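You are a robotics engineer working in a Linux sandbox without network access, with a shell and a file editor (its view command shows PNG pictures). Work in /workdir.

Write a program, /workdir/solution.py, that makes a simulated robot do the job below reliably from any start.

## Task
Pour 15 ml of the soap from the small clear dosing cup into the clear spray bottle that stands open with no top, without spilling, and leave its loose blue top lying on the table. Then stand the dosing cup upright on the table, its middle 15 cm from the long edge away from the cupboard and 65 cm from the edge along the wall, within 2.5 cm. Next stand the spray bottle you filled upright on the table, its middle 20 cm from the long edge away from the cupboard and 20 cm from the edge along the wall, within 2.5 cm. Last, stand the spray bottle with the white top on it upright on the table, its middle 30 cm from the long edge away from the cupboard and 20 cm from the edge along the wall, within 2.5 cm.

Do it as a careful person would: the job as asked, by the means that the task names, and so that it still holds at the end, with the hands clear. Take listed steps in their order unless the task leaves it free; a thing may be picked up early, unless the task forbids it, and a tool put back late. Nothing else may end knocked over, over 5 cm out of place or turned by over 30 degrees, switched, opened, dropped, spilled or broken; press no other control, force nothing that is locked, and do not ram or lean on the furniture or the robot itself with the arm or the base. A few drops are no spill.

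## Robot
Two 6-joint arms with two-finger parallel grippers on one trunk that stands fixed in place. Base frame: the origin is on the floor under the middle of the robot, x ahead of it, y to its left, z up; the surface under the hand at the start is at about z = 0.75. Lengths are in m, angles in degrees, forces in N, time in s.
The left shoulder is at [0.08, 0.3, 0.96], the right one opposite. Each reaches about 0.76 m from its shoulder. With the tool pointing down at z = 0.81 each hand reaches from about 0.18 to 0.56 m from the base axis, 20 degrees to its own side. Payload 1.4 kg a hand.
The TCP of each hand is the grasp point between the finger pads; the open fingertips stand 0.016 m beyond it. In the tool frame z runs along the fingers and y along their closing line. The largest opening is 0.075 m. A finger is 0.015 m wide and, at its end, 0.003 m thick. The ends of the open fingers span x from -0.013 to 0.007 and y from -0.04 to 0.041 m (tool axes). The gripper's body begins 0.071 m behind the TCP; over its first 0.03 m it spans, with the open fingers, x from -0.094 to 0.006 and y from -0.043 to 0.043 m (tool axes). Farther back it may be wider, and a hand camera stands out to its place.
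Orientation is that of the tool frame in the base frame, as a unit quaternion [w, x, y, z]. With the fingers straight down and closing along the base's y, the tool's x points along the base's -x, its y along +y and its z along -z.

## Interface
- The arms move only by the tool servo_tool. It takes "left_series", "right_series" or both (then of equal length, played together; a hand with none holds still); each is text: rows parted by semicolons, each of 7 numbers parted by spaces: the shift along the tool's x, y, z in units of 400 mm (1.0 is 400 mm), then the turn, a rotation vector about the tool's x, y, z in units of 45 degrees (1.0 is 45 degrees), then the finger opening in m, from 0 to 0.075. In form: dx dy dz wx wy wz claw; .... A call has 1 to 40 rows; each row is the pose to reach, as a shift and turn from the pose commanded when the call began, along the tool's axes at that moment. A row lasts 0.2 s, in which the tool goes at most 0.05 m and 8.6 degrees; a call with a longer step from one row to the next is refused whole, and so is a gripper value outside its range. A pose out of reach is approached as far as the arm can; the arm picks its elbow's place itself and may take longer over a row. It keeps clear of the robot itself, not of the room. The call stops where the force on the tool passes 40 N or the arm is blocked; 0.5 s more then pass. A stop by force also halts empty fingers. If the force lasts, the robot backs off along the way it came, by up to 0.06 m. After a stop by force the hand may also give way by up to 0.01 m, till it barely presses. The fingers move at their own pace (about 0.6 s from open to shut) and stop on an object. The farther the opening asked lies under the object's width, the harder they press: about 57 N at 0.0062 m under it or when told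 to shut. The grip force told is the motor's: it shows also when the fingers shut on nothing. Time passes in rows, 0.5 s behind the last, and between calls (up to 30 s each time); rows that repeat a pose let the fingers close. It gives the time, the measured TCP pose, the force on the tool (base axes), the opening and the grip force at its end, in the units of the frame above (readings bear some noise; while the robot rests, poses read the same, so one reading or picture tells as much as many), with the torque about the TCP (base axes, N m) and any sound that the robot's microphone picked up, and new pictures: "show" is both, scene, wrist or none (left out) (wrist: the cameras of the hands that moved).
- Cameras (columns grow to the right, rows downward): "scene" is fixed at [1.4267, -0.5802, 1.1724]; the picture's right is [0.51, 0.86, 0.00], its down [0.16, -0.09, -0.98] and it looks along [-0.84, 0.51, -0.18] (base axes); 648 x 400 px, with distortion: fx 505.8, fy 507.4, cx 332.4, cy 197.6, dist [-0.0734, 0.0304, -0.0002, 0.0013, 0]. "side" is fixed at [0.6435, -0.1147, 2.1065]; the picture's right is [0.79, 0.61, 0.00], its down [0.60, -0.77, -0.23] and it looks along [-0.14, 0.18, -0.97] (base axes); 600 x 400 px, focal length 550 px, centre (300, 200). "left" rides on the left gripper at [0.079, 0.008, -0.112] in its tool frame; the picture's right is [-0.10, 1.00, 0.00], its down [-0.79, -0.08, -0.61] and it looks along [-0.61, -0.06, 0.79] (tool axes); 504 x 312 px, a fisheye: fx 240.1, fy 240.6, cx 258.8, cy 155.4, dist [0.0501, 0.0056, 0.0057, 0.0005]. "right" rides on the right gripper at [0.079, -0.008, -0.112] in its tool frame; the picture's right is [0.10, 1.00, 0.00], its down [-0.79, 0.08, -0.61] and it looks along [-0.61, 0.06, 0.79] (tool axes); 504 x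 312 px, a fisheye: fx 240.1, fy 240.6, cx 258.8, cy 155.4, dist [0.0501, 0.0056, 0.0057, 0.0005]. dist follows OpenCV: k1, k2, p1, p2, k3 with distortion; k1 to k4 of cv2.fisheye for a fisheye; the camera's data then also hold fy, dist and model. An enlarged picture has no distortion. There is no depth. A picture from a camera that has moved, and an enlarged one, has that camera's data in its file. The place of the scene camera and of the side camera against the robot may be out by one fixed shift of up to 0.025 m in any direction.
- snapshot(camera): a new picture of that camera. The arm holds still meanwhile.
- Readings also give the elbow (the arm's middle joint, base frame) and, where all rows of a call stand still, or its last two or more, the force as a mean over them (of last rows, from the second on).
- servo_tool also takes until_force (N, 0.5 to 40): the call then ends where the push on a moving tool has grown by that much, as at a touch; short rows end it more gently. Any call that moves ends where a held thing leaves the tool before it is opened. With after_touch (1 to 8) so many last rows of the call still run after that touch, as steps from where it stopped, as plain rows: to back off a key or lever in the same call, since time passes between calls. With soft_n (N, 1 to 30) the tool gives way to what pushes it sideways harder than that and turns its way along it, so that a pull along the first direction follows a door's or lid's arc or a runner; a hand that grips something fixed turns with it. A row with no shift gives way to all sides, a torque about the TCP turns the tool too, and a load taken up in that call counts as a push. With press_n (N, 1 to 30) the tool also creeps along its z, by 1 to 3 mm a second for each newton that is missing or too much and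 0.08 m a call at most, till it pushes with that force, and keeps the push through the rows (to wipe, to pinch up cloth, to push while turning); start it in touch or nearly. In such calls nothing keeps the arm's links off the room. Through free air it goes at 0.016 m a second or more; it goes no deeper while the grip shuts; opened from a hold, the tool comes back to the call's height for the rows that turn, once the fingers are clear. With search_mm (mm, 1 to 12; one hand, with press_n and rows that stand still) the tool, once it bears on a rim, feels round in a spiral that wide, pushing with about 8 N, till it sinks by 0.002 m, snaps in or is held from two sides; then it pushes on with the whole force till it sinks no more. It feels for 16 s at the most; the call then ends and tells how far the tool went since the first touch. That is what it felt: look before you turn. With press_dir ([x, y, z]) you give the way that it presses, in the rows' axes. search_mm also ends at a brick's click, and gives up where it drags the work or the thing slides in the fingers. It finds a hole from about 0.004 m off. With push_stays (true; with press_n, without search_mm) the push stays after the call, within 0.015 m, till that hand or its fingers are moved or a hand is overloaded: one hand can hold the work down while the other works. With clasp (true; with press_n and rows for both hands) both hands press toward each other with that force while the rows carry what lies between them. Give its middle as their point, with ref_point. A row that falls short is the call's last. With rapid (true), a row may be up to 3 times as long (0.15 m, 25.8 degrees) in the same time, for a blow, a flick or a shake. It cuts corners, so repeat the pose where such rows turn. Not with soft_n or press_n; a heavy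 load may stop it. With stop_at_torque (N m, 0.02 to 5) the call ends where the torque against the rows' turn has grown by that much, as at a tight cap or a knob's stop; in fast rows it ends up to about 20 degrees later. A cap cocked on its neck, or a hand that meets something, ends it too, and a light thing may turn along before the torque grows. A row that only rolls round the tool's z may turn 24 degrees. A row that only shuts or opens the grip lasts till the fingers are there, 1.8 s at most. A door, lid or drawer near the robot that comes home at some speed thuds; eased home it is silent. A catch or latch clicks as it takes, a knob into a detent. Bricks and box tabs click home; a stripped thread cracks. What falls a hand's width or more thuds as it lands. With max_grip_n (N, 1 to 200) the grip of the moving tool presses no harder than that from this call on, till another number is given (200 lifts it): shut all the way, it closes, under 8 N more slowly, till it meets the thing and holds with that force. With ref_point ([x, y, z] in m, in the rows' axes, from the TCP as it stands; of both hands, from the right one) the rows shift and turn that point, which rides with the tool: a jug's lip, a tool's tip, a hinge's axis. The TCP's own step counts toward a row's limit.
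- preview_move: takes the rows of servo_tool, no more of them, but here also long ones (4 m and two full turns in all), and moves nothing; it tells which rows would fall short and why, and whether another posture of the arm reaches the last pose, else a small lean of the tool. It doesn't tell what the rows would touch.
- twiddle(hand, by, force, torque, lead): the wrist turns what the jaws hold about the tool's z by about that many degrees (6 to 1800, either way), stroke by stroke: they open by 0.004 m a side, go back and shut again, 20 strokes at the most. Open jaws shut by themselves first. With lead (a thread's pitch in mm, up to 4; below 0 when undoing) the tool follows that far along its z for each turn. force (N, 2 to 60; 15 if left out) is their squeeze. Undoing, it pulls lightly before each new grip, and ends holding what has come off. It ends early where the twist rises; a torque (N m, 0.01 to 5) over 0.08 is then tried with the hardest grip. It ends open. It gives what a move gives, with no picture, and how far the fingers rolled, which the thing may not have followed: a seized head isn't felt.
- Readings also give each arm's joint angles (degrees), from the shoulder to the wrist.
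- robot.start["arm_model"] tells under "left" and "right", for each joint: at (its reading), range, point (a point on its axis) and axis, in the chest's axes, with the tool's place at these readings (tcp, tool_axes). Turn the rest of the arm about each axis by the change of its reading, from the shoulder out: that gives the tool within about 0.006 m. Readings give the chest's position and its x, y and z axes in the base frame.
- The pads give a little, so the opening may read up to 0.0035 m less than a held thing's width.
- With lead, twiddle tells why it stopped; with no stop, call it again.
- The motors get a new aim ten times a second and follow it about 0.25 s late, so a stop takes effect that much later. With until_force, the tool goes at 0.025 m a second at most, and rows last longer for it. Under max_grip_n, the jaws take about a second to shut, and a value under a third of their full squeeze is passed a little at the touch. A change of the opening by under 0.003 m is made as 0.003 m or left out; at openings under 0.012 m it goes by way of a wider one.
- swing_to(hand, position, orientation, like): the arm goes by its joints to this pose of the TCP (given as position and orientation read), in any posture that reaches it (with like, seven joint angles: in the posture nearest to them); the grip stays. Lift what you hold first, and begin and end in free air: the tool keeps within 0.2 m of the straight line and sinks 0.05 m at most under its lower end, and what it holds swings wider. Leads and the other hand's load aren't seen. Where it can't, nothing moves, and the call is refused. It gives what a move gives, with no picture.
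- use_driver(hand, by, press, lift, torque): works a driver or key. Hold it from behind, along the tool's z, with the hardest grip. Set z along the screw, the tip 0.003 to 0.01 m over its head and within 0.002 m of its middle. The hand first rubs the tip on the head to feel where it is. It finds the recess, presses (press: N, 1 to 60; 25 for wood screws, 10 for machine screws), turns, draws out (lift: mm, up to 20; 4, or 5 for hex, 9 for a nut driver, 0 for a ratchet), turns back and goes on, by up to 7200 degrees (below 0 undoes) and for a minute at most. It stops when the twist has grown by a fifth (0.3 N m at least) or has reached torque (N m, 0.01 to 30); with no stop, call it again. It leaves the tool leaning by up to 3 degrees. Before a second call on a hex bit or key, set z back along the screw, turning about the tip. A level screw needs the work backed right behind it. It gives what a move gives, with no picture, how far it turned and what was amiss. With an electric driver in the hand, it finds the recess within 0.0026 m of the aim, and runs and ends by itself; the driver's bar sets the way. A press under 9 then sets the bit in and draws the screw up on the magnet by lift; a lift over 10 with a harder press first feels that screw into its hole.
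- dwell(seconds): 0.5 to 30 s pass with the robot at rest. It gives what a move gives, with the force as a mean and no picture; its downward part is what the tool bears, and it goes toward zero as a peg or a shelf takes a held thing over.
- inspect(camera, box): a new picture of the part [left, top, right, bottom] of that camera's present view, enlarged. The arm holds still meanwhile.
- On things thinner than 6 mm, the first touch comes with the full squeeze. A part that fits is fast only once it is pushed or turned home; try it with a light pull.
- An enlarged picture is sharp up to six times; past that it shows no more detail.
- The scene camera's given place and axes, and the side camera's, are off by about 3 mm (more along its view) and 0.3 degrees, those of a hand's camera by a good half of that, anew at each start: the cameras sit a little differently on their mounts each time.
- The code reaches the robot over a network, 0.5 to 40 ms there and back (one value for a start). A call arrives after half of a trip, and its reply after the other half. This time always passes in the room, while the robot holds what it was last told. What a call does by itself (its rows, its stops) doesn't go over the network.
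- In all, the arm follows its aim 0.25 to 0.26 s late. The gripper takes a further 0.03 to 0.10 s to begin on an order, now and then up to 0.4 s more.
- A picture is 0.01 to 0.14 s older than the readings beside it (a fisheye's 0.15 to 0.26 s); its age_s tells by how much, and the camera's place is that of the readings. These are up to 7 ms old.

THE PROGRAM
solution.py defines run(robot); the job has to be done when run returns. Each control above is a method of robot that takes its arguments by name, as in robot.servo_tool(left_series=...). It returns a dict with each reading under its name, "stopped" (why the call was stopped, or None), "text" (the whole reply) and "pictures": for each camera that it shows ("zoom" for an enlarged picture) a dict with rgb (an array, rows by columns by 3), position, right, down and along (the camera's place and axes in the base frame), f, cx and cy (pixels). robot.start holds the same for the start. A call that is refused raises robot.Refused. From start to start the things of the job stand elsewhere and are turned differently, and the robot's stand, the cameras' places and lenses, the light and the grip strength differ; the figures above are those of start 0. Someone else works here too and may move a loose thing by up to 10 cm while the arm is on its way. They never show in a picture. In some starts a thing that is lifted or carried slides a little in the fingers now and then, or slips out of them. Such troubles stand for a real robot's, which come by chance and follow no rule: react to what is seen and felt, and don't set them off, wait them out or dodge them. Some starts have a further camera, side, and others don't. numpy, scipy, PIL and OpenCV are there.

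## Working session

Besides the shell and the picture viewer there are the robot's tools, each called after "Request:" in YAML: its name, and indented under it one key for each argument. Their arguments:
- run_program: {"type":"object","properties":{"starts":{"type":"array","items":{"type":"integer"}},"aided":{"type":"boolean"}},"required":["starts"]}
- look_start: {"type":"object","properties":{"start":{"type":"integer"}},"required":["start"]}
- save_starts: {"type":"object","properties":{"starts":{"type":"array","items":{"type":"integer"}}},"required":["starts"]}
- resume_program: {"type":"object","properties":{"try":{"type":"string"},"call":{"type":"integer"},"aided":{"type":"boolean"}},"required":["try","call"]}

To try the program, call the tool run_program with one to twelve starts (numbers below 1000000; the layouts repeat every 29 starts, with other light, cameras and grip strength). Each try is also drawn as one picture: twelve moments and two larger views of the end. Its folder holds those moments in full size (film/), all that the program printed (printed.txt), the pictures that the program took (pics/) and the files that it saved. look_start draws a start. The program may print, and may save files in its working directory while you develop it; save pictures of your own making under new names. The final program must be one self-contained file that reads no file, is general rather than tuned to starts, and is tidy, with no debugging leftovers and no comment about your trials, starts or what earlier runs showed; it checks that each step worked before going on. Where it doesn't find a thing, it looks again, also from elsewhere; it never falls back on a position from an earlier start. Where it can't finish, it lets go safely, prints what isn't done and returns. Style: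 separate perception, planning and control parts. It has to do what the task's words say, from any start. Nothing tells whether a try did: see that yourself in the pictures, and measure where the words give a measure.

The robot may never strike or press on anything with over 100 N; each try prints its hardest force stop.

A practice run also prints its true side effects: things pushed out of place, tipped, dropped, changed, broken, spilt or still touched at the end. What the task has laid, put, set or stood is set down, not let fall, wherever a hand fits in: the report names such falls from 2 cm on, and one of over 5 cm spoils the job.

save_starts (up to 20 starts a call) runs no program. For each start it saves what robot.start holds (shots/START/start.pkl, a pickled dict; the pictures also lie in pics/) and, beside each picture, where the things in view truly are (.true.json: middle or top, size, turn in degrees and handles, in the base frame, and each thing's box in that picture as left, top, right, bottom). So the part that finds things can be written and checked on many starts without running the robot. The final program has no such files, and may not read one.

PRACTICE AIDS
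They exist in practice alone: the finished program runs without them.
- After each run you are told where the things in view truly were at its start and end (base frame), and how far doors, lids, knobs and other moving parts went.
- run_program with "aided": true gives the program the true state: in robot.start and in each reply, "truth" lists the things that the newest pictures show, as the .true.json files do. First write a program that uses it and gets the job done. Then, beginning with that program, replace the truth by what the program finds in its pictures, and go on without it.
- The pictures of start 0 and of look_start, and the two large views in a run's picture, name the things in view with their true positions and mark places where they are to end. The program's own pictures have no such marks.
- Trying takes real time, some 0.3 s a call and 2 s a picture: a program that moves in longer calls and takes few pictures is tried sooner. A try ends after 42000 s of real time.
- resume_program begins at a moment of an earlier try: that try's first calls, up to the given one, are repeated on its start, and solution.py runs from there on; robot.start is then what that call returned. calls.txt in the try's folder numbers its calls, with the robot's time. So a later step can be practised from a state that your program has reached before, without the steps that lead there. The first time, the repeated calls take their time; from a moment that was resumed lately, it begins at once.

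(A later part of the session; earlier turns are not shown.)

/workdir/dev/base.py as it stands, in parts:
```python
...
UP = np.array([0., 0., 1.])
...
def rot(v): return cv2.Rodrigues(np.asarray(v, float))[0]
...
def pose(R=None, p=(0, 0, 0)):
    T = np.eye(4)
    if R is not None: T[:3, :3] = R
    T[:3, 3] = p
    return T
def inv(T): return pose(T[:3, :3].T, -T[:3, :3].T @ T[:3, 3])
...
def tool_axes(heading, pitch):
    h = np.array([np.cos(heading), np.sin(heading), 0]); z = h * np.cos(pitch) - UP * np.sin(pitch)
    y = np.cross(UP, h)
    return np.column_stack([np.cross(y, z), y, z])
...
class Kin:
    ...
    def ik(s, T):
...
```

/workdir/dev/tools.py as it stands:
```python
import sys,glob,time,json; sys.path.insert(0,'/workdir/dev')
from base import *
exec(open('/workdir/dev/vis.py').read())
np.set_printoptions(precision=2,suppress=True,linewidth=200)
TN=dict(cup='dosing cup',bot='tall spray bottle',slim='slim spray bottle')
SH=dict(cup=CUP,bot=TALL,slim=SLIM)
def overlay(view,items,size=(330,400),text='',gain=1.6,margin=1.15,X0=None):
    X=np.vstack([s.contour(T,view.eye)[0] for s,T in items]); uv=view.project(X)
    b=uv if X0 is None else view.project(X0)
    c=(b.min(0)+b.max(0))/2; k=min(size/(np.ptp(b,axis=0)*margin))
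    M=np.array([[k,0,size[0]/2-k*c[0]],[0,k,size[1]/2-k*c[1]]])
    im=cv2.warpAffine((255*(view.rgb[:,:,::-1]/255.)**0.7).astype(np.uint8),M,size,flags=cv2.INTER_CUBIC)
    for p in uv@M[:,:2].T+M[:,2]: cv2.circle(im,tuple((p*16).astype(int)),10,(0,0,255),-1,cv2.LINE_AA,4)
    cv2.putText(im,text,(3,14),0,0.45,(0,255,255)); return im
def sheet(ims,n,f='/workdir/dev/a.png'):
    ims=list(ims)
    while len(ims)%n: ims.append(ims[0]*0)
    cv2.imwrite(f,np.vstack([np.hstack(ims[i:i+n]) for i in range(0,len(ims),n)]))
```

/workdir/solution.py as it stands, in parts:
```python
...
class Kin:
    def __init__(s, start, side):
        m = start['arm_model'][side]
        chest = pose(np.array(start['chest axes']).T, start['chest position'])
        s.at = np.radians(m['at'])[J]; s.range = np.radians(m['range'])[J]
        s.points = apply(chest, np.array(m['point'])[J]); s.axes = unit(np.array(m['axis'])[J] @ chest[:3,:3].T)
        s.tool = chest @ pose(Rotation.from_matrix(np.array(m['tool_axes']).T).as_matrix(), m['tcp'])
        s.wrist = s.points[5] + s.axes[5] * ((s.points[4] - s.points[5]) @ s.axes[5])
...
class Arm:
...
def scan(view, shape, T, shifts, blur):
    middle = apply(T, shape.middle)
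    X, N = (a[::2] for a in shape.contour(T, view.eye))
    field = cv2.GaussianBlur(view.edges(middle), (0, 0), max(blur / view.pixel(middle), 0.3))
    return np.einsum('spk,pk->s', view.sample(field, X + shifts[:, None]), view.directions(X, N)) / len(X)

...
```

```bash
cd /workdir && cat > dev/t_post.py <<'E'
from tools import *
np.set_printoptions(precision=0)
k=Kin(pickle.load(open('shots/0/start.pkl','rb')),'right')
lip=np.array([0.0247,0,0.048])
for th in [40]:
 for az in [0,-30,-45,-60,-75]:
  H=inv(pose(tool_axes(0,np.radians(th)),[0,0,0.028]))
  print('th',th,'az',az)
  for r in [0.36,0.42,0.48,0.54,0.60,0.66]:
    best=None
    for dph in range(-180,180,10):
        qs=[]
        for tilt in [25,45,65,82]:
            Rc=rot(UP*np.radians(dph))@rot([0,np.radians(tilt),0])
            qs.append(k.ik(pose(Rc,np.array([0.06+r,-0.3,0.875+(0.02 if tilt<30 else 0)])-Rc@lip)@pose(rot(UP*np.radians(az)))@inv(H)))
        if any(q is None for q in qs): continue
        qs=np.degrees(qs); lo,hi=np.degrees(k.range.T); lo[2]=35
        m=min((qs-lo).min(),(hi-qs).min())
        if best is None or m>best[0]: best=(m,dph,qs[1],qs[-1])
    if best: print('  r',r,'margin %.0f'%best[0],*best[1:])
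E
python3 dev/t_post.py; python3 - <<'E'
import sys; sys.path.insert(0,'/workdir/dev')
from tools import *
fs=sorted(glob.glob('runs/009_start24/pics/*zoom.png'))
fs=fs[9:21:2]+fs[-2:]
ims=[]
for f in fs:
    im=cv2.resize(cv2.imread(f)[::-1,::-1],(400,400)); im=(255*(im/255.)**0.7).astype(np.uint8); cv2.putText(im,f[-12:],(3,14),0,0.45,(0,255,255)); ims.append(im)
sheet(ims,4)
E
```

```text
th 40 az 0
  r 0.36 margin 18 80 [ -0.  22. 101.  56.  85. -80.] [ 15.  36.  89.  70. 119. -61.]
  r 0.42 margin 17 -90 [ 0. 36. 80. 64. 95. 90.] [-14.  43.  76.  70.  59.  74.]
  r 0.48 margin 4 -90 [ 0. 52. 52. 76. 95. 90.] [-12.  60.  45.  82.  59.  76.]
th 40 az -30
  r 0.36 margin 48 90 [  1.   8. 123.  27.  90. -68.] [ 19.  17. 120.  28. 130. -64.]
  r 0.42 margin 49 90 [  1.  20. 107.  30.  90. -68.] [ 16.  28. 105.  31. 129. -67.]
  r 0.48 margin 48 90 [  1.  32.  89.  36.  90. -68.] [ 14.  39.  87.  36. 128. -70.]
  r 0.54 margin 26 90 [  1.  47.  65.  46.  89. -69.] [ 12.  53.  63.  46. 128. -72.]
th 40 az -45
  r 0.36 margin 43 90 [  4.   4. 132.  12.  96. -57.] [ 20.  14. 130.   9. 135. -61.]
  r 0.42 margin 44 90 [  3.  16. 118.  14.  96. -57.] [ 17.  24. 117.  10. 134. -65.]
  r 0.48 margin 45 90 [  3.  27. 101.  19.  95. -58.] [ 15.  34. 100.  14. 133. -68.]
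  r 0.54 margin 43 90 [  2.  40.  81.  27.  95. -58.] [ 13.  46.  81.  21. 132. -70.]
  r 0.6 margin 13 90 [  2.  56.  52.  39.  95. -58.] [ 11.  61.  53.  33. 131. -72.]
th 40 az -60
  r 0.36 margin 35 90 [  7.   2. 140.  -3. 105. -46.] [ 22.  14. 140. -15. 142. -61.]
  r 0.42 margin 41 100 [  3.  13. 128.  -4.  96. -57.] [ 16.  21. 134. -27. 131. -77.]
  r 0.48 margin 40 90 [  5.  25. 110.   3. 104. -48.] [ 15.  33. 111. -10. 138. -68.]
  r 0.54 margin 42 90 [  4.  36.  92.  10. 103. -48.] [ 13.  43.  93.  -4. 136. -70.]
  r 0.6 margin 31 90 [  4.  50.  68.  20. 103. -49.] [ 12.  55.  71.   5. 135. -72.]
th 40 az -75
  r 0.36 margin 28 90 [ 11.   3. 145. -17. 116. -37.] [ 23.  20. 147. -44. 148. -65.]
  r 0.42 margin 35 100 [  6.  13. 135. -20. 105. -47.] [ 17.  27. 140. -53. 134. -77.]
  r 0.48 margin 40 100 [  5.  24. 120. -15. 104. -47.] [ 14.  34. 125. -47. 132. -78.]
  r 0.54 margin 39 100 [  4.  34. 103.  -9. 104. -48.] [ 12.  42. 109. -39. 130. -79.]
  r 0.6 margin 39 90 [  6.  48.  78.   5. 113. -40.] [ 13.  55.  81. -20. 139. -73.]
  r 0.66 margin 5 90 [  5.  65.  45.  20. 112. -41.] [ 11.  70.  51.  -6. 138. -74.]
```

View /workdir/dev/a.png

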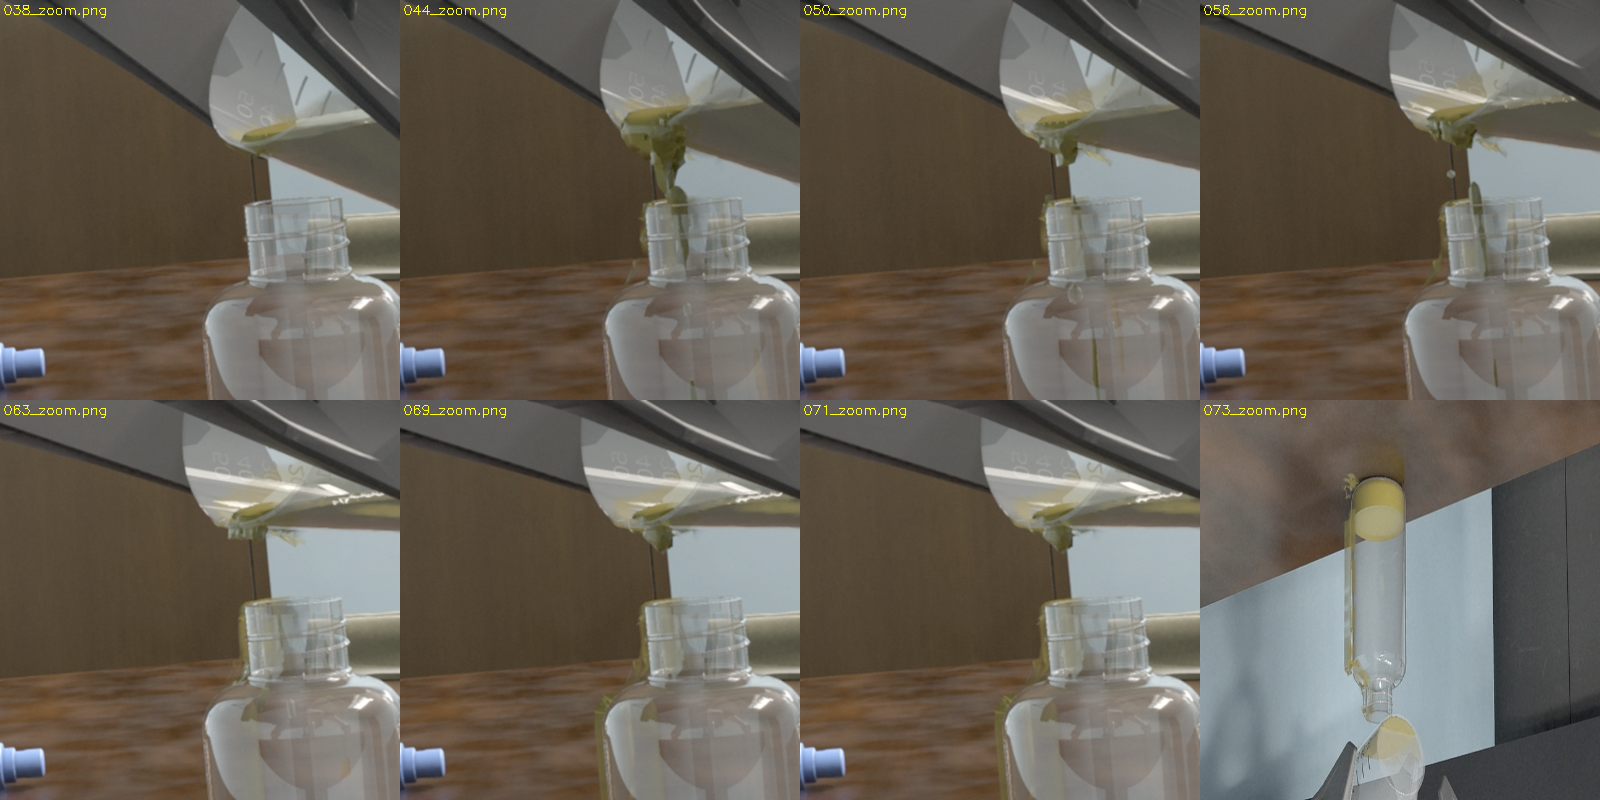

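```bash
cd /workdir && mkdir -p src
cat > src/1_geometry.py <<'E'
"""Dose 15 ml of soap into the open spray bottle, then stand the cup and both bottles at their places.

Things are found by fitting their outlines to enlarged pictures. All places are given in the room
frame, which is the base frame as the fixed cameras see it; each arm learns from the pictures how its
readings relate to that frame. Lengths are in m, angles in radians and amounts in ml.
"""
import itertools
from collections import namedtuple

import cv2
import numpy as np
from scipy.spatial.distance import cdist
from scipy.spatial.transform import Rotation

DEG = np.pi / 180
UP = np.array([0.0, 0.0, 1.0])
TABLE_Z = 0.75


class Trouble(Exception):
    """A step did not work out, but may be tried again."""


# ---------------------------------------------------------------------------------------------------
# Geometry: poses are 4 x 4 matrices, alone or in stacks
# ---------------------------------------------------------------------------------------------------

def norm(v):
    return np.linalg.norm(v, axis=-1)


def unit(v):
    return v / (norm(v)[..., None] + 1e-12)


def rot(vector):
    return Rotation.from_rotvec(vector).as_matrix()


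def rotvec(R):
    return Rotation.from_matrix(R).as_rotvec()


def pose(place, R=np.eye(3)):
    T = np.zeros(np.broadcast_shapes(np.shape(place)[:-1], R.shape[:-2]) + (4, 4))
    T[..., :3, :3], T[..., :3, 3], T[..., 3, 3] = R, place, 1
    return T


def inv(T):
    return np.linalg.inv(T)


def apply(T, X):
    """Carry one point or an array of points by each pose."""
    X = np.asarray(X, float)
    moved = X @ np.swapaxes(T[..., :3, :3], -1, -2)
    return moved + (T[..., :3, 3] if X.ndim == 1 else T[..., None, :3, 3])


def turn_about(point, vector):
    R = rot(vector)
    return pose(point - R @ point, R)


def angle_about(axis, a, b):
    return np.arctan2(np.cross(a, b) @ axis, (a * b).sum(-1) - (a @ axis) * (b @ axis))


def direction(heading):
    return np.array([np.cos(heading), np.sin(heading), 0.0])


def heading_of(v):
    return np.arctan2(v[1], v[0])


def tilt_of(T):
    return np.arccos(np.clip(T[2, 2], -1, 1))


def align(A, B):
    """The motion with the least turn that lays a round thing's foot and axis at A onto those at B."""
    a, b = A[:3, 2], B[:3, 2]
    turn = unit(np.cross(a, b)) * np.arccos(np.clip(a @ b, -1, 1))
    return pose(B[:3, 3] - A[:3, 3]) @ turn_about(A[:3, 3], turn)


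def between(A, B, step, turn, eased=False):
    """Poses on the straight way from A (left out) to B, no further apart than step and turn."""
    shift, vector = B[:3, 3] - A[:3, 3], rotvec(B[:3, :3] @ A[:3, :3].T)
    count = max(norm(shift) / step, norm(vector) / turn, 1e-6) * (np.pi / 2 if eased else 1)
    share = np.linspace(0, 1, int(np.ceil(count)) + 1)[1:, None]
    if eased:
        share = (1 - np.cos(np.pi * share)) / 2
    return pose(A[:3, 3] + share * shift, rot(share * vector) @ A[:3, :3])


def through(waypoints, step, turn, eased=False):
    return np.concatenate([between(A, B, step, turn, eased) for A, B in zip(waypoints, waypoints[1:])])


E
cat > src/2_perception.py <<'E'
# ---------------------------------------------------------------------------------------------------
# Perception
# ---------------------------------------------------------------------------------------------------

def revolve(profile):
    """Circles of 60 points about the z axis, one for each (radius, height)."""
    r, z = np.transpose(profile)[:, :, None]
    a = np.linspace(0, 2 * np.pi, 60, endpoint=False)
    return np.stack([r * np.cos(a), r * np.sin(a), z + 0 * a], -1)


def arc(r, z, wide, high, start, stop):
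    a = np.linspace(start, stop, 7) * DEG
    return list(zip(r + wide * np.cos(a), z + high * np.sin(a)))


class Shape:
    """A round thing, given in mm: its outline, the circles that show as edges, and where it is held."""

    def __init__(self, name, outline, rings, grip_height, grip_force):
        self.name, self.grip_height, self.grip_force = name, grip_height / 1000, grip_force
        self.outline, self.rings = np.array(outline) / 1000, np.array(rings) / 1000
        self.radius, self.height = self.outline.max(0)
        self.middle = UP * self.height / 2
        self.width = 2 * self.radius_at(self.grip_height)
        points, normals = [], []
        for a, b in zip(self.outline, self.outline[1:]):
            count = int(norm(b - a) / 0.002)
            for t in np.linspace(0, 1, count + 1) if count > 1 else [0.5]:
                points.append(a + t * (b - a))
                normals.append(unit(b - a)[::-1] * [1, -1])
        self.surface = np.concatenate([revolve(points), revolve(normals)], -1)

    def radius_at(self, z):
        return np.interp(z, self.outline[1:, 1], self.outline[1:, 0], 0, 0)

    def hull(self, T, margin):
        """Points round the thing at T, a margin away from it."""
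        r = self.radius + margin
        return apply(T, revolve([(r, -margin), (r, self.height + margin)])[:, ::5].reshape(-1, 3))

    def contour(self, T, eye):
        """Points on the edges that the thing at T shows to the eye, and the edges' normals."""
        eye = apply(inv(T), eye)
        surface = self.surface
        facing = (surface[..., 3:] * (eye - surface[..., :3])).sum(-1)
        parts = []
        for a, b, fa, fb in ((surface[:-1], surface[1:], facing[:-1], facing[1:]),
                             (surface, np.roll(surface, 1, 1), facing, np.roll(facing, 1, 1))):
            i = fa * fb < 0
            parts.append(a[i] + (b[i] - a[i]) * (fa[i] / (fa[i] - fb[i]))[:, None])
        edge = np.vstack(parts)
        ahead = edge[:, None, :3] + unit(eye - edge[:, None, :3]) * np.arange(0.004, 0.06, 0.004)[:, None]
        depth = self.radius_at(ahead[..., 2]) - norm(ahead[..., :2])
        parts = [edge[depth.max(1) < 0.0005]]
        for (r, _), ring in zip(self.rings, revolve(self.rings)):
            ring = ring[::2 if r < 0.012 else 1]
            parts.append(np.hstack([ring, np.cross(np.cross(UP, ring), ring - eye)]))
        edge = np.vstack(parts)
        return apply(T, edge[:, :3]), unit(edge[:, 3:]) @ T[:3, :3].T


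CUP = Shape('dosing cup', [(0, 0), (19.3, 0), (24.7, 48)], [(24.6, 48)], grip_height=31, grip_force=12)
OPEN_BOTTLE = Shape('open spray bottle',
                    [(0, 0), *arc(16.5, 3.6, 3.6, 3.6, -90, 0), *arc(10.1, 81, 10, 9.7, 0, 90), (10.1, 105.5)],
                    [(9.8, 105.5), (7.5, 105.5), (16.6, 1.1), (10.2, 91.3)], grip_height=58, grip_force=12)
CAPPED_BOTTLE = Shape('spray bottle with the white top',
                      [(0, 0), *arc(13.1, 3.6, 3.6, 3.6, -90, 0), *arc(9.9, 66, 6.8, 9.3, 0, 70),
                       (12, 75), (12, 93), (10.3, 94), (10.1, 117.3)],
                      [(10.1, 117.3)], grip_height=50, grip_force=14)
SHAPES = (CUP, OPEN_BOTTLE, CAPPED_BOTTLE)

Fit = namedtuple('Fit', 'pose score view')


def camera_pose(picture):
    axes = np.column_stack([picture[k] for k in ('right', 'down', 'along')])
    return pose(picture['position'], rot(rotvec(axes)))


class View:
    """An undistorted picture together with its camera's pose in the room."""

    def __init__(self, picture, T):
        self.rgb = picture['rgb'].astype(np.float32)
        self.f, self.centre = picture['f'], np.array([picture['cx'], picture['cy']])
        self.eye, self.axes = T[:3, 3], T[:3, :3]
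        self.fields = {}

    def project(self, X):
        d = (X - self.eye) @ self.axes
        return self.centre + self.f * d[..., :2] / np.maximum(d[..., 2:], 1e-3)

    def on_table(self, pixels):
        """Where the rays through these pixels meet the table's plane."""
        rays = np.column_stack([(pixels - self.centre) / self.f, np.ones(len(pixels))]) @ self.axes.T
        return self.eye + rays * (TABLE_Z - self.eye[2]) / np.minimum(rays[:, 2:], -1e-3)

    def shows(self, X):
        pixels = self.project(X)
        return ((pixels > 1) & (pixels < np.array(self.rgb.shape[1::-1]) - 2)).all(-1)

    def pixel_size(self, point):
        return max((point - self.eye) @ self.axes[:, 2] / self.f, 1e-4)

    def sample(self, image, X):
        return cv2.remap(image, self.project(X).astype(np.float32), None, cv2.INTER_LINEAR)

    def tint(self, weights):
        """A mix of the colour channels that does not depend on the brightness."""
        rgb = cv2.GaussianBlur(self.rgb, (0, 0), 1)
        return rgb @ np.float32(weights) / (rgb.sum(2) + 10)

    def edges(self, point):
        """Sharp edges as vectors of doubled angle, up to 1 long, at a scale that suits the point."""
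        sigma = round(2 * max(1.0, 0.0003 / self.pixel_size(point))) / 2
        if sigma not in self.fields:
            image = cv2.GaussianBlur(np.sqrt(self.rgb + 8), (0, 0), 0.9 * sigma)
            gx, gy = cv2.Sobel(image, -1, 1, 0), cv2.Sobel(image, -1, 0, 1)
            field = np.dstack([(gx * gx - gy * gy).sum(2), 2 * (gx * gy).sum(2)])
            size = np.sqrt(norm(field)) + 1e-4
            around = cv2.GaussianBlur(size, (0, 0), 4 * sigma)
            strength = np.tanh(np.maximum(size - 0.8 * around, 0) / (around + 1.5 * np.percentile(size, 40)))
            self.fields[sigma] = (field * (strength / size ** 2)[..., None]).astype(np.float32)
        return self.fields[sigma]

    def edge_directions(self, X, N):
        t = unit(self.project(X + 1e-3 * np.cross(N, X - self.eye)) - self.project(X))
        return np.stack([t[:, 1] ** 2 - t[:, 0] ** 2, -2 * t[:, 0] * t[:, 1]], -1)

    def edge_match(self, X, N, offsets):
        """How well the picture shows each edge point, at each offset along its normal."""
        field = self.sample(self.edges(X.mean(0)), X[:, None] + N[:, None] * offsets[:, None])
        cosine = (unit(field) * self.edge_directions(X, N)[:, None]).sum(2)
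        return norm(field) * np.maximum(cosine, 0) ** 4


def scan(view, shape, T, shifts, blur):
    """How well the thing's edges match the picture at each shift from T."""
    middle = apply(T, shape.middle)
    X, N = (a[::2] for a in shape.contour(T, view.eye))
    field = cv2.GaussianBlur(view.edges(middle), (0, 0), max(blur / view.pixel_size(middle), 0.3))
    seen = view.sample(field, X + shifts.reshape(-1, 1, 3))
    return np.einsum('spk,pk->s', seen, view.edge_directions(X, N)).reshape(shifts.shape[:-1]) / len(X)


def peaks(score, size):
    return zip(*np.nonzero((score == cv2.dilate(score, np.ones((size, size)))) & (score > 0)))


def refine(view, shape, T, axis, lean):
    """Draw the pose onto the nearest edges; the thing's axis is expected within lean of the one given."""
    for width in np.repeat([0.0022, 0.0015, 0.001, 0.0007, 0.0005, 0.0004], 2):
        middle = apply(T, shape.middle)
        width = max(width, view.pixel_size(middle))
        offsets = np.linspace(-2.5, 2.5, 31) * width
        X, N = shape.contour(T, view.eye)
        likely = view.edge_match(X, N, offsets) ** 3 * np.exp(-0.5 * (offsets / width) ** 2) + 1e-9
        support = likely.max(1) ** (1 / 3)
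        weight = (support / (4 * width)) ** 2
        A = np.hstack([N, np.cross(X - middle, N)])
        stiffness = A.T @ (A * weight[:, None]) + np.diag([0.03 ** -2] * 3 + [lean ** -2] * 3)
        pull = 1.3 * A.T @ (weight * (likely @ offsets) / likely.sum(1))
        step = np.linalg.solve(stiffness, pull + np.r_[0, 0, 0, np.cross(T[:3, 2], axis) / lean ** 2])
        T = pose(step[:3]) @ turn_about(middle, step[3:]) @ T
    return Fit(T, np.minimum(support / 0.4, 1).mean(), view)


def fit(view, shape, expected, reach, lean):
    """The thing's best pose near the expected one; the score is the share of its edges that show."""
    middle = apply(expected, shape.middle)
    ray, layer = unit(middle - view.eye), 0.05 * norm(middle - view.eye)
    across = unit(np.cross(ray, view.axes[:, 1]))
    span = np.arange(-reach, reach + 1e-6, 0.0015)
    shifts = span[:, None, None] * across + span[:, None] * np.cross(ray, across)
    layers = round(reach / layer)
    starts = []
    for roll in (-1.5 * lean, 0, 1.5 * lean) if lean > DEG else (0,):
        for depth in np.arange(-layers, layers + 1) * layer:
            T = pose(ray * depth) @ turn_about(middle, ray * roll) @ expected
            score = scan(view, shape, T, shifts, 0.0008)
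            starts += [(score[i], pose(shifts[i]) @ T) for i in peaks(score, 5)]
    starts.sort(key=lambda start: -start[0])
    poses = [expected] + [T for _, T in starts[:6]]
    return max((refine(view, shape, T, expected[:3, 2], lean) for T in poses), key=lambda f: f.score)


def likely_places(view, shape):
    """Places on the table where the picture may show the thing standing, the likeliest first."""
    cell, step = 32, 0.003
    x, y = np.meshgrid(0.18 + step * np.arange(8 * cell), -0.55 + step * np.arange(11 * cell), indexing='ij')
    places = np.dstack([x, y, np.full_like(x, TABLE_Z)])
    score = np.zeros(x.shape)
    for i, j in itertools.product(range(0, x.shape[0], cell), range(0, x.shape[1], cell)):
        part = places[i:i + cell, j:j + cell]
        if view.shows(part + shape.middle).any():
            centre = part.mean((0, 1))
            score[i:i + cell, j:j + cell] = scan(view, shape, pose(centre), part - centre, 0.001)
    return [places[i] for i in sorted(peaks(score, 15), key=lambda i: -score[i])[:5]]


def find_table(view, places):
    """The table's corner at the wall (x runs along the wall, away from the long edge), or None.

    The wood's tint is taken round the given places. Also tells how much of each edge was seen.
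    """
    tint = view.tint([1, 0, -1])
    near = np.vstack([revolve([(0.07, 0), (0.1, 0)]).reshape(-1, 3) + place for place in places])
    limit = (np.median(view.sample(tint, near[view.shows(near)][None])) + 2 * np.percentile(tint, 35)) / 3
    wood = np.clip((tint - min(limit, 0.04)) / 0.03, -1, 1)
    xs, ys = np.arange(0.1, 0.9, 0.004), np.arange(-0.5, 0.75, 0.004)
    grid = np.dstack([*np.meshgrid(xs, ys, indexing='ij'), np.full((len(xs), len(ys)), TABLE_Z)])
    best, table = 0, None
    for yaw in np.arange(-20, 20.1, 0.5) * DEG:
        R = rot(UP * yaw)
        covered = view.sample(wood, grid @ R.T)[::-1].cumsum(0)[::-1].cumsum(1)
        if covered.max() > best:
            best, table = covered.max(), pose(R @ grid[np.unravel_index(covered.argmax(), covered.shape)], R)
    return None if table is None else snap_to_edges(view, table)


def snap_to_edges(view, table):
    """Lay the table's two edges onto the straight edges in the picture."""
    offsets = np.arange(-0.025, 0.025, 0.0005)
    lengths = np.arange(0.05, 0.8, 0.005)[:, None]
    options = []
    for yaw in np.arange(-3, 3.1, 0.2) * DEG:
        T = turn_about(apply(table, [0.3, -0.4, 0]), UP * yaw) @ table
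        seen = np.array([0.005 * view.edge_match(apply(T, lengths * along), lengths * 0 + normal, offsets).sum(0)
                         for along, normal in (([0, -1, 0], T[:3, 0]), ([1, 0, 0], T[:3, 1]))])
        options.append((T @ pose([*offsets[seen.argmax(1)], 0]), seen.max(1)))
    return max(options, key=lambda option: option[1].sum())


E
cat > dev/lib.py <<'E'
import sys,glob,time,json,pickle
for _f in sorted(glob.glob('/workdir/src/*.py')): exec(compile(open(_f).read(),_f,'exec'))
np.set_printoptions(precision=2,suppress=True,linewidth=200)
TN={CUP:'dosing cup',OPEN_BOTTLE:'tall spray bottle',CAPPED_BOTTLE:'slim spray bottle'}
_s=open('/workdir/dev/tools.py').read(); exec(_s[_s.index('def overlay'):])
def shot(i):
    s=pickle.load(open(f'/workdir/shots/{i}/start.pkl','rb')); T={}
    for f in glob.glob(f'/workdir/shots/{i}/pics/*.true.json'):
        for t in json.load(open(f))['things']: T[t['name']]=t
    return s,T
def plain_view(p):
    p=dict(p)
    if 'dist' in p:
        K=np.array([[p['f'],0,p['cx']],[0,p['fy'],p['cy']],[0,0,1]]); K2=K.copy(); K2[1,1]=p['f']
        m=cv2.initUndistortRectifyMap(K,p['dist'],None,K2,p['rgb'].shape[1::-1],cv2.CV_32FC1); p['rgb']=cv2.remap(p['rgb'],*m,cv2.INTER_CUBIC)
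    return View(p,camera_pose(p))
E
cat > dev/t_survey.py <<'E'
from lib import *
for i in range(40):
    s,T=shot(i); line='%2d'%i; t0=time.time()
    for cam in ('scene','side'):
        v=plain_view(s['pictures'][cam]); ranks=[]; offs=[]; pl=[]
        for sh in SHAPES:
            c=np.array(T[TN[sh]]['centre']); P=likely_places(v,sh); d=[norm(p[:2]-c[:2]) for p in P]
            k=int(np.argmin(d)); ranks.append(k if d[k]<0.05 else 9)
            if d[k]<0.05: offs.append(P[k][:2]-c[:2]); pl.append(P[k])
        off=np.median(offs,0); tb,seen=find_table(v,pl); tt=np.array(T['table top']['top'][:2])+[-0.47,0.625]
        e=[(apply(tb,[a,-b,0])[:2]-off-tt-[a,-b])*1e3 for a,b in((.15,.65),(.3,.2))]
        line+=' | %s off %4.0f %4.0f goal err %3.0f %3.0f %3.0f %3.0f seen %.2f %.2f'%(''.join(map(str,ranks)),*off*1e3,*e[0],*e[1],*seen)
    print(line)
print(time.time()-t0)
E
python3 dev/t_survey.py
```

```text
 0 | 099 off   12   -2 goal err  26   1 111 -37 seen 0.06 0.01 | 000 off   12   -8 goal err   6   7   5   8 seen 0.44 0.50
 1 | 000 off  -13   -4 goal err   9 -36  12 -37 seen 0.17 0.00 | 000 off   -8   -4 goal err   4 -56   5 -56 seen 0.53 0.08
 2 | 012 off    6   -9 goal err   9   6  25   1 seen 0.10 0.00 | 010 off    9   -9 goal err  38  69 178  -6 seen 0.04 0.04
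 3 | 000 off  -17  -10 goal err   0 -10 -14  -5 seen 0.07 0.09 | 100 off  -14  -13 goal err   6 -50   6 -50 seen 0.44 0.06
 4 | 001 off  -18   -3 goal err   9 -37   5 -35 seen 0.16 0.00 | 000 off  -21   -3 goal err -19  26 102 -35 seen 0.06 0.04
 5 | 011 off    6  -13 goal err   5 -14  -7 -10 seen 0.02 0.07 | 000 off   17  -13 goal err  -5 -63  -3 -64 seen 0.40 0.05
 6 | 002 off   17   -2 goal err   9  -4  12  -5 seen 0.25 0.03 | 000 off   13    2 goal err   5   9   6   8 seen 0.49 0.41
 7 | 000 off  -16  -10 goal err   8   7  10   6 seen 0.08 0.27 | 000 off   -9   -9 goal err   7 -30   5 -30 seen 0.47 0.04
 8 | 000 off    5  -13 goal err   4   9   6   8 seen 0.31 0.09 | 000 off    8  -11 goal err -19  27 106 -36 seen 0.07 0.04
 9 | 000 off    4   10 goal err   4   5   1   6 seen 0.14 0.01 | 000 off   14   11 goal err   7   1   5   2 seen 0.41 0.25
10 | 000 off  -11  -14 goal err   6   5   7   5 seen 0.26 0.07 | 000 off  -11  -11 goal err   5   2   7   1 seen 0.46 0.38
11 | 000 off   16  -18 goal err   6  -1   7  -1 seen 0.31 0.03 | 000 off   13  -12 goal err   2   4   3   3 seen 0.46 0.35
12 | 000 off  -22    5 goal err   2  14  -1  15 seen 0.29 0.08 | 000 off   -7    8 goal err   2   4   3   3 seen 0.50 0.13
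13 | 000 off    3   22 goal err   4  -6  -4  -4 seen 0.06 0.27 | 000 off    6   20 goal err -47  67 100 -14 seen 0.05 0.05
14 | 019 off  -12   24 goal err  -0 -16 -12 -12 seen 0.02 0.05 | 000 off   -3   21 goal err   4   2   4   2 seen 0.51 0.28
15 | 090 off    1   -9 goal err   2  11   3  11 seen 0.29 0.05 | 000 off   17   -4 goal err   4 -96   5 -97 seen 0.24 0.06
16 | 002 off   11  -11 goal err   5   9  10   8 seen 0.15 0.00 | 000 off   15  -11 goal err   5   9   5   9 seen 0.48 0.35
17 | 000 off  -12   12 goal err   4  -1  -3   1 seen 0.05 0.27 | 000 off  -13   16 goal err   4   3   5   3 seen 0.48 0.32
18 | 000 off  -13  -17 goal err   6  -5  -2  -3 seen 0.11 0.12 | 000 off   -7  -11 goal err   5   4   5   4 seen 0.44 0.38
19 | 000 off  -12   19 goal err   4   3  -2   5 seen 0.19 0.02 | 000 off    0   14 goal err  79  56 242 -37 seen 0.03 0.04
20 | 009 off  -19    2 goal err   4  -2  -4   0 seen 0.02 0.24 | 000 off  -14    2 goal err   9  20 134 -44 seen 0.04 0.04
21 | 000 off    3    8 goal err  10  -6   9  -5 seen 0.30 0.01 | 010 off   -9   14 goal err   4 -14   5 -15 seen 0.43 0.05
22 | 011 off    5    7 goal err   6  -5   2  -4 seen 0.03 0.03 | 010 off    8   17 goal err  32  41 165 -28 seen 0.03 0.03
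23 | 000 off  -25  -11 goal err   2   1  -1   2 seen 0.27 0.01 | 000 off  -13  -13 goal err   6   7   8   6 seen 0.50 0.46
24 | 000 off    2   16 goal err -38 -22  -3 -36 seen 0.07 0.00 | 000 off    9   13 goal err   2   2   5   1 seen 0.44 0.42
25 | 010 off    0   -6 goal err   0 -24   4 -25 seen 0.15 0.00 | 000 off    8   -4 goal err   6   5   4   6 seen 0.44 0.36
26 | 000 off   -6   -8 goal err   1  -1  -9   3 seen 0.04 0.24 | 010 off    6  -10 goal err   2 -42   2 -41 seen 0.39 0.05
27 | 000 off  -13   17 goal err  10   5   6   6 seen 0.13 0.01 | 000 off  -10   17 goal err   3   4   3   4 seen 0.44 0.36
28 | 000 off   12   -2 goal err   4   3  11   0 seen 0.17 0.03 | 000 off   23   -8 goal err   8 -38   4 -37 seen 0.27 0.05
29 | 000 off   -4   -7 goal err   4 -11 -18  -4 seen 0.04 0.10 | 000 off    6  -14 goal err   6  10   6  10 seen 0.51 0.40
30 | 000 off   -2  -11 goal err   8   7  13   5 seen 0.12 0.00 | 000 off   10  -16 goal err  -1 -81   2 -82 seen 0.30 0.08
31 | 000 off   -9   15 goal err   7   1  10  -0 seen 0.21 0.01 | 000 off   -9   21 goal err -13  48 114 -18 seen 0.06 0.04
32 | 002 off  -14    5 goal err   5 -12  -3  -9 seen 0.05 0.12 | 200 off   -8    8 goal err   1 -94   2 -94 seen 0.35 0.08
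33 | 000 off  -12   -3 goal err   6  -0   5   0 seen 0.27 0.03 | 000 off  -15   -8 goal err  59  51 205 -29 seen 0.03 0.05
34 | 011 off  -19    5 goal err   7   5  18   1 seen 0.06 0.01 | 000 off  -15    2 goal err   4 -31   5 -31 seen 0.35 0.06
35 | 049 off   -9   15 goal err -11  44  88  -3 seen 0.06 0.01 | 000 off   16   11 goal err   6   8   5   8 seen 0.50 0.29
36 | 000 off    8   11 goal err   7   4   9   4 seen 0.11 0.03 | 010 off   11   12 goal err   5   8   6   7 seen 0.38 0.27
37 | 000 off   -6   15 goal err   6 -10 -10  -5 seen 0.01 0.02 | 000 off   -6   15 goal err -35  85  96  17 seen 0.04 0.07
38 | 099 off  -11   -5 goal err   6  39  98  -4 seen 0.10 0.01 | 000 off    7  -17 goal err   6 -25   6 -25 seen 0.36 0.09
39 | 000 off  -27  -23 goal err  -7  16   5  12 seen 0.13 0.02 | 000 off  -11  -11 goal err   2 -85   4 -86 seen 0.36 0.09
3.933912515640259
```

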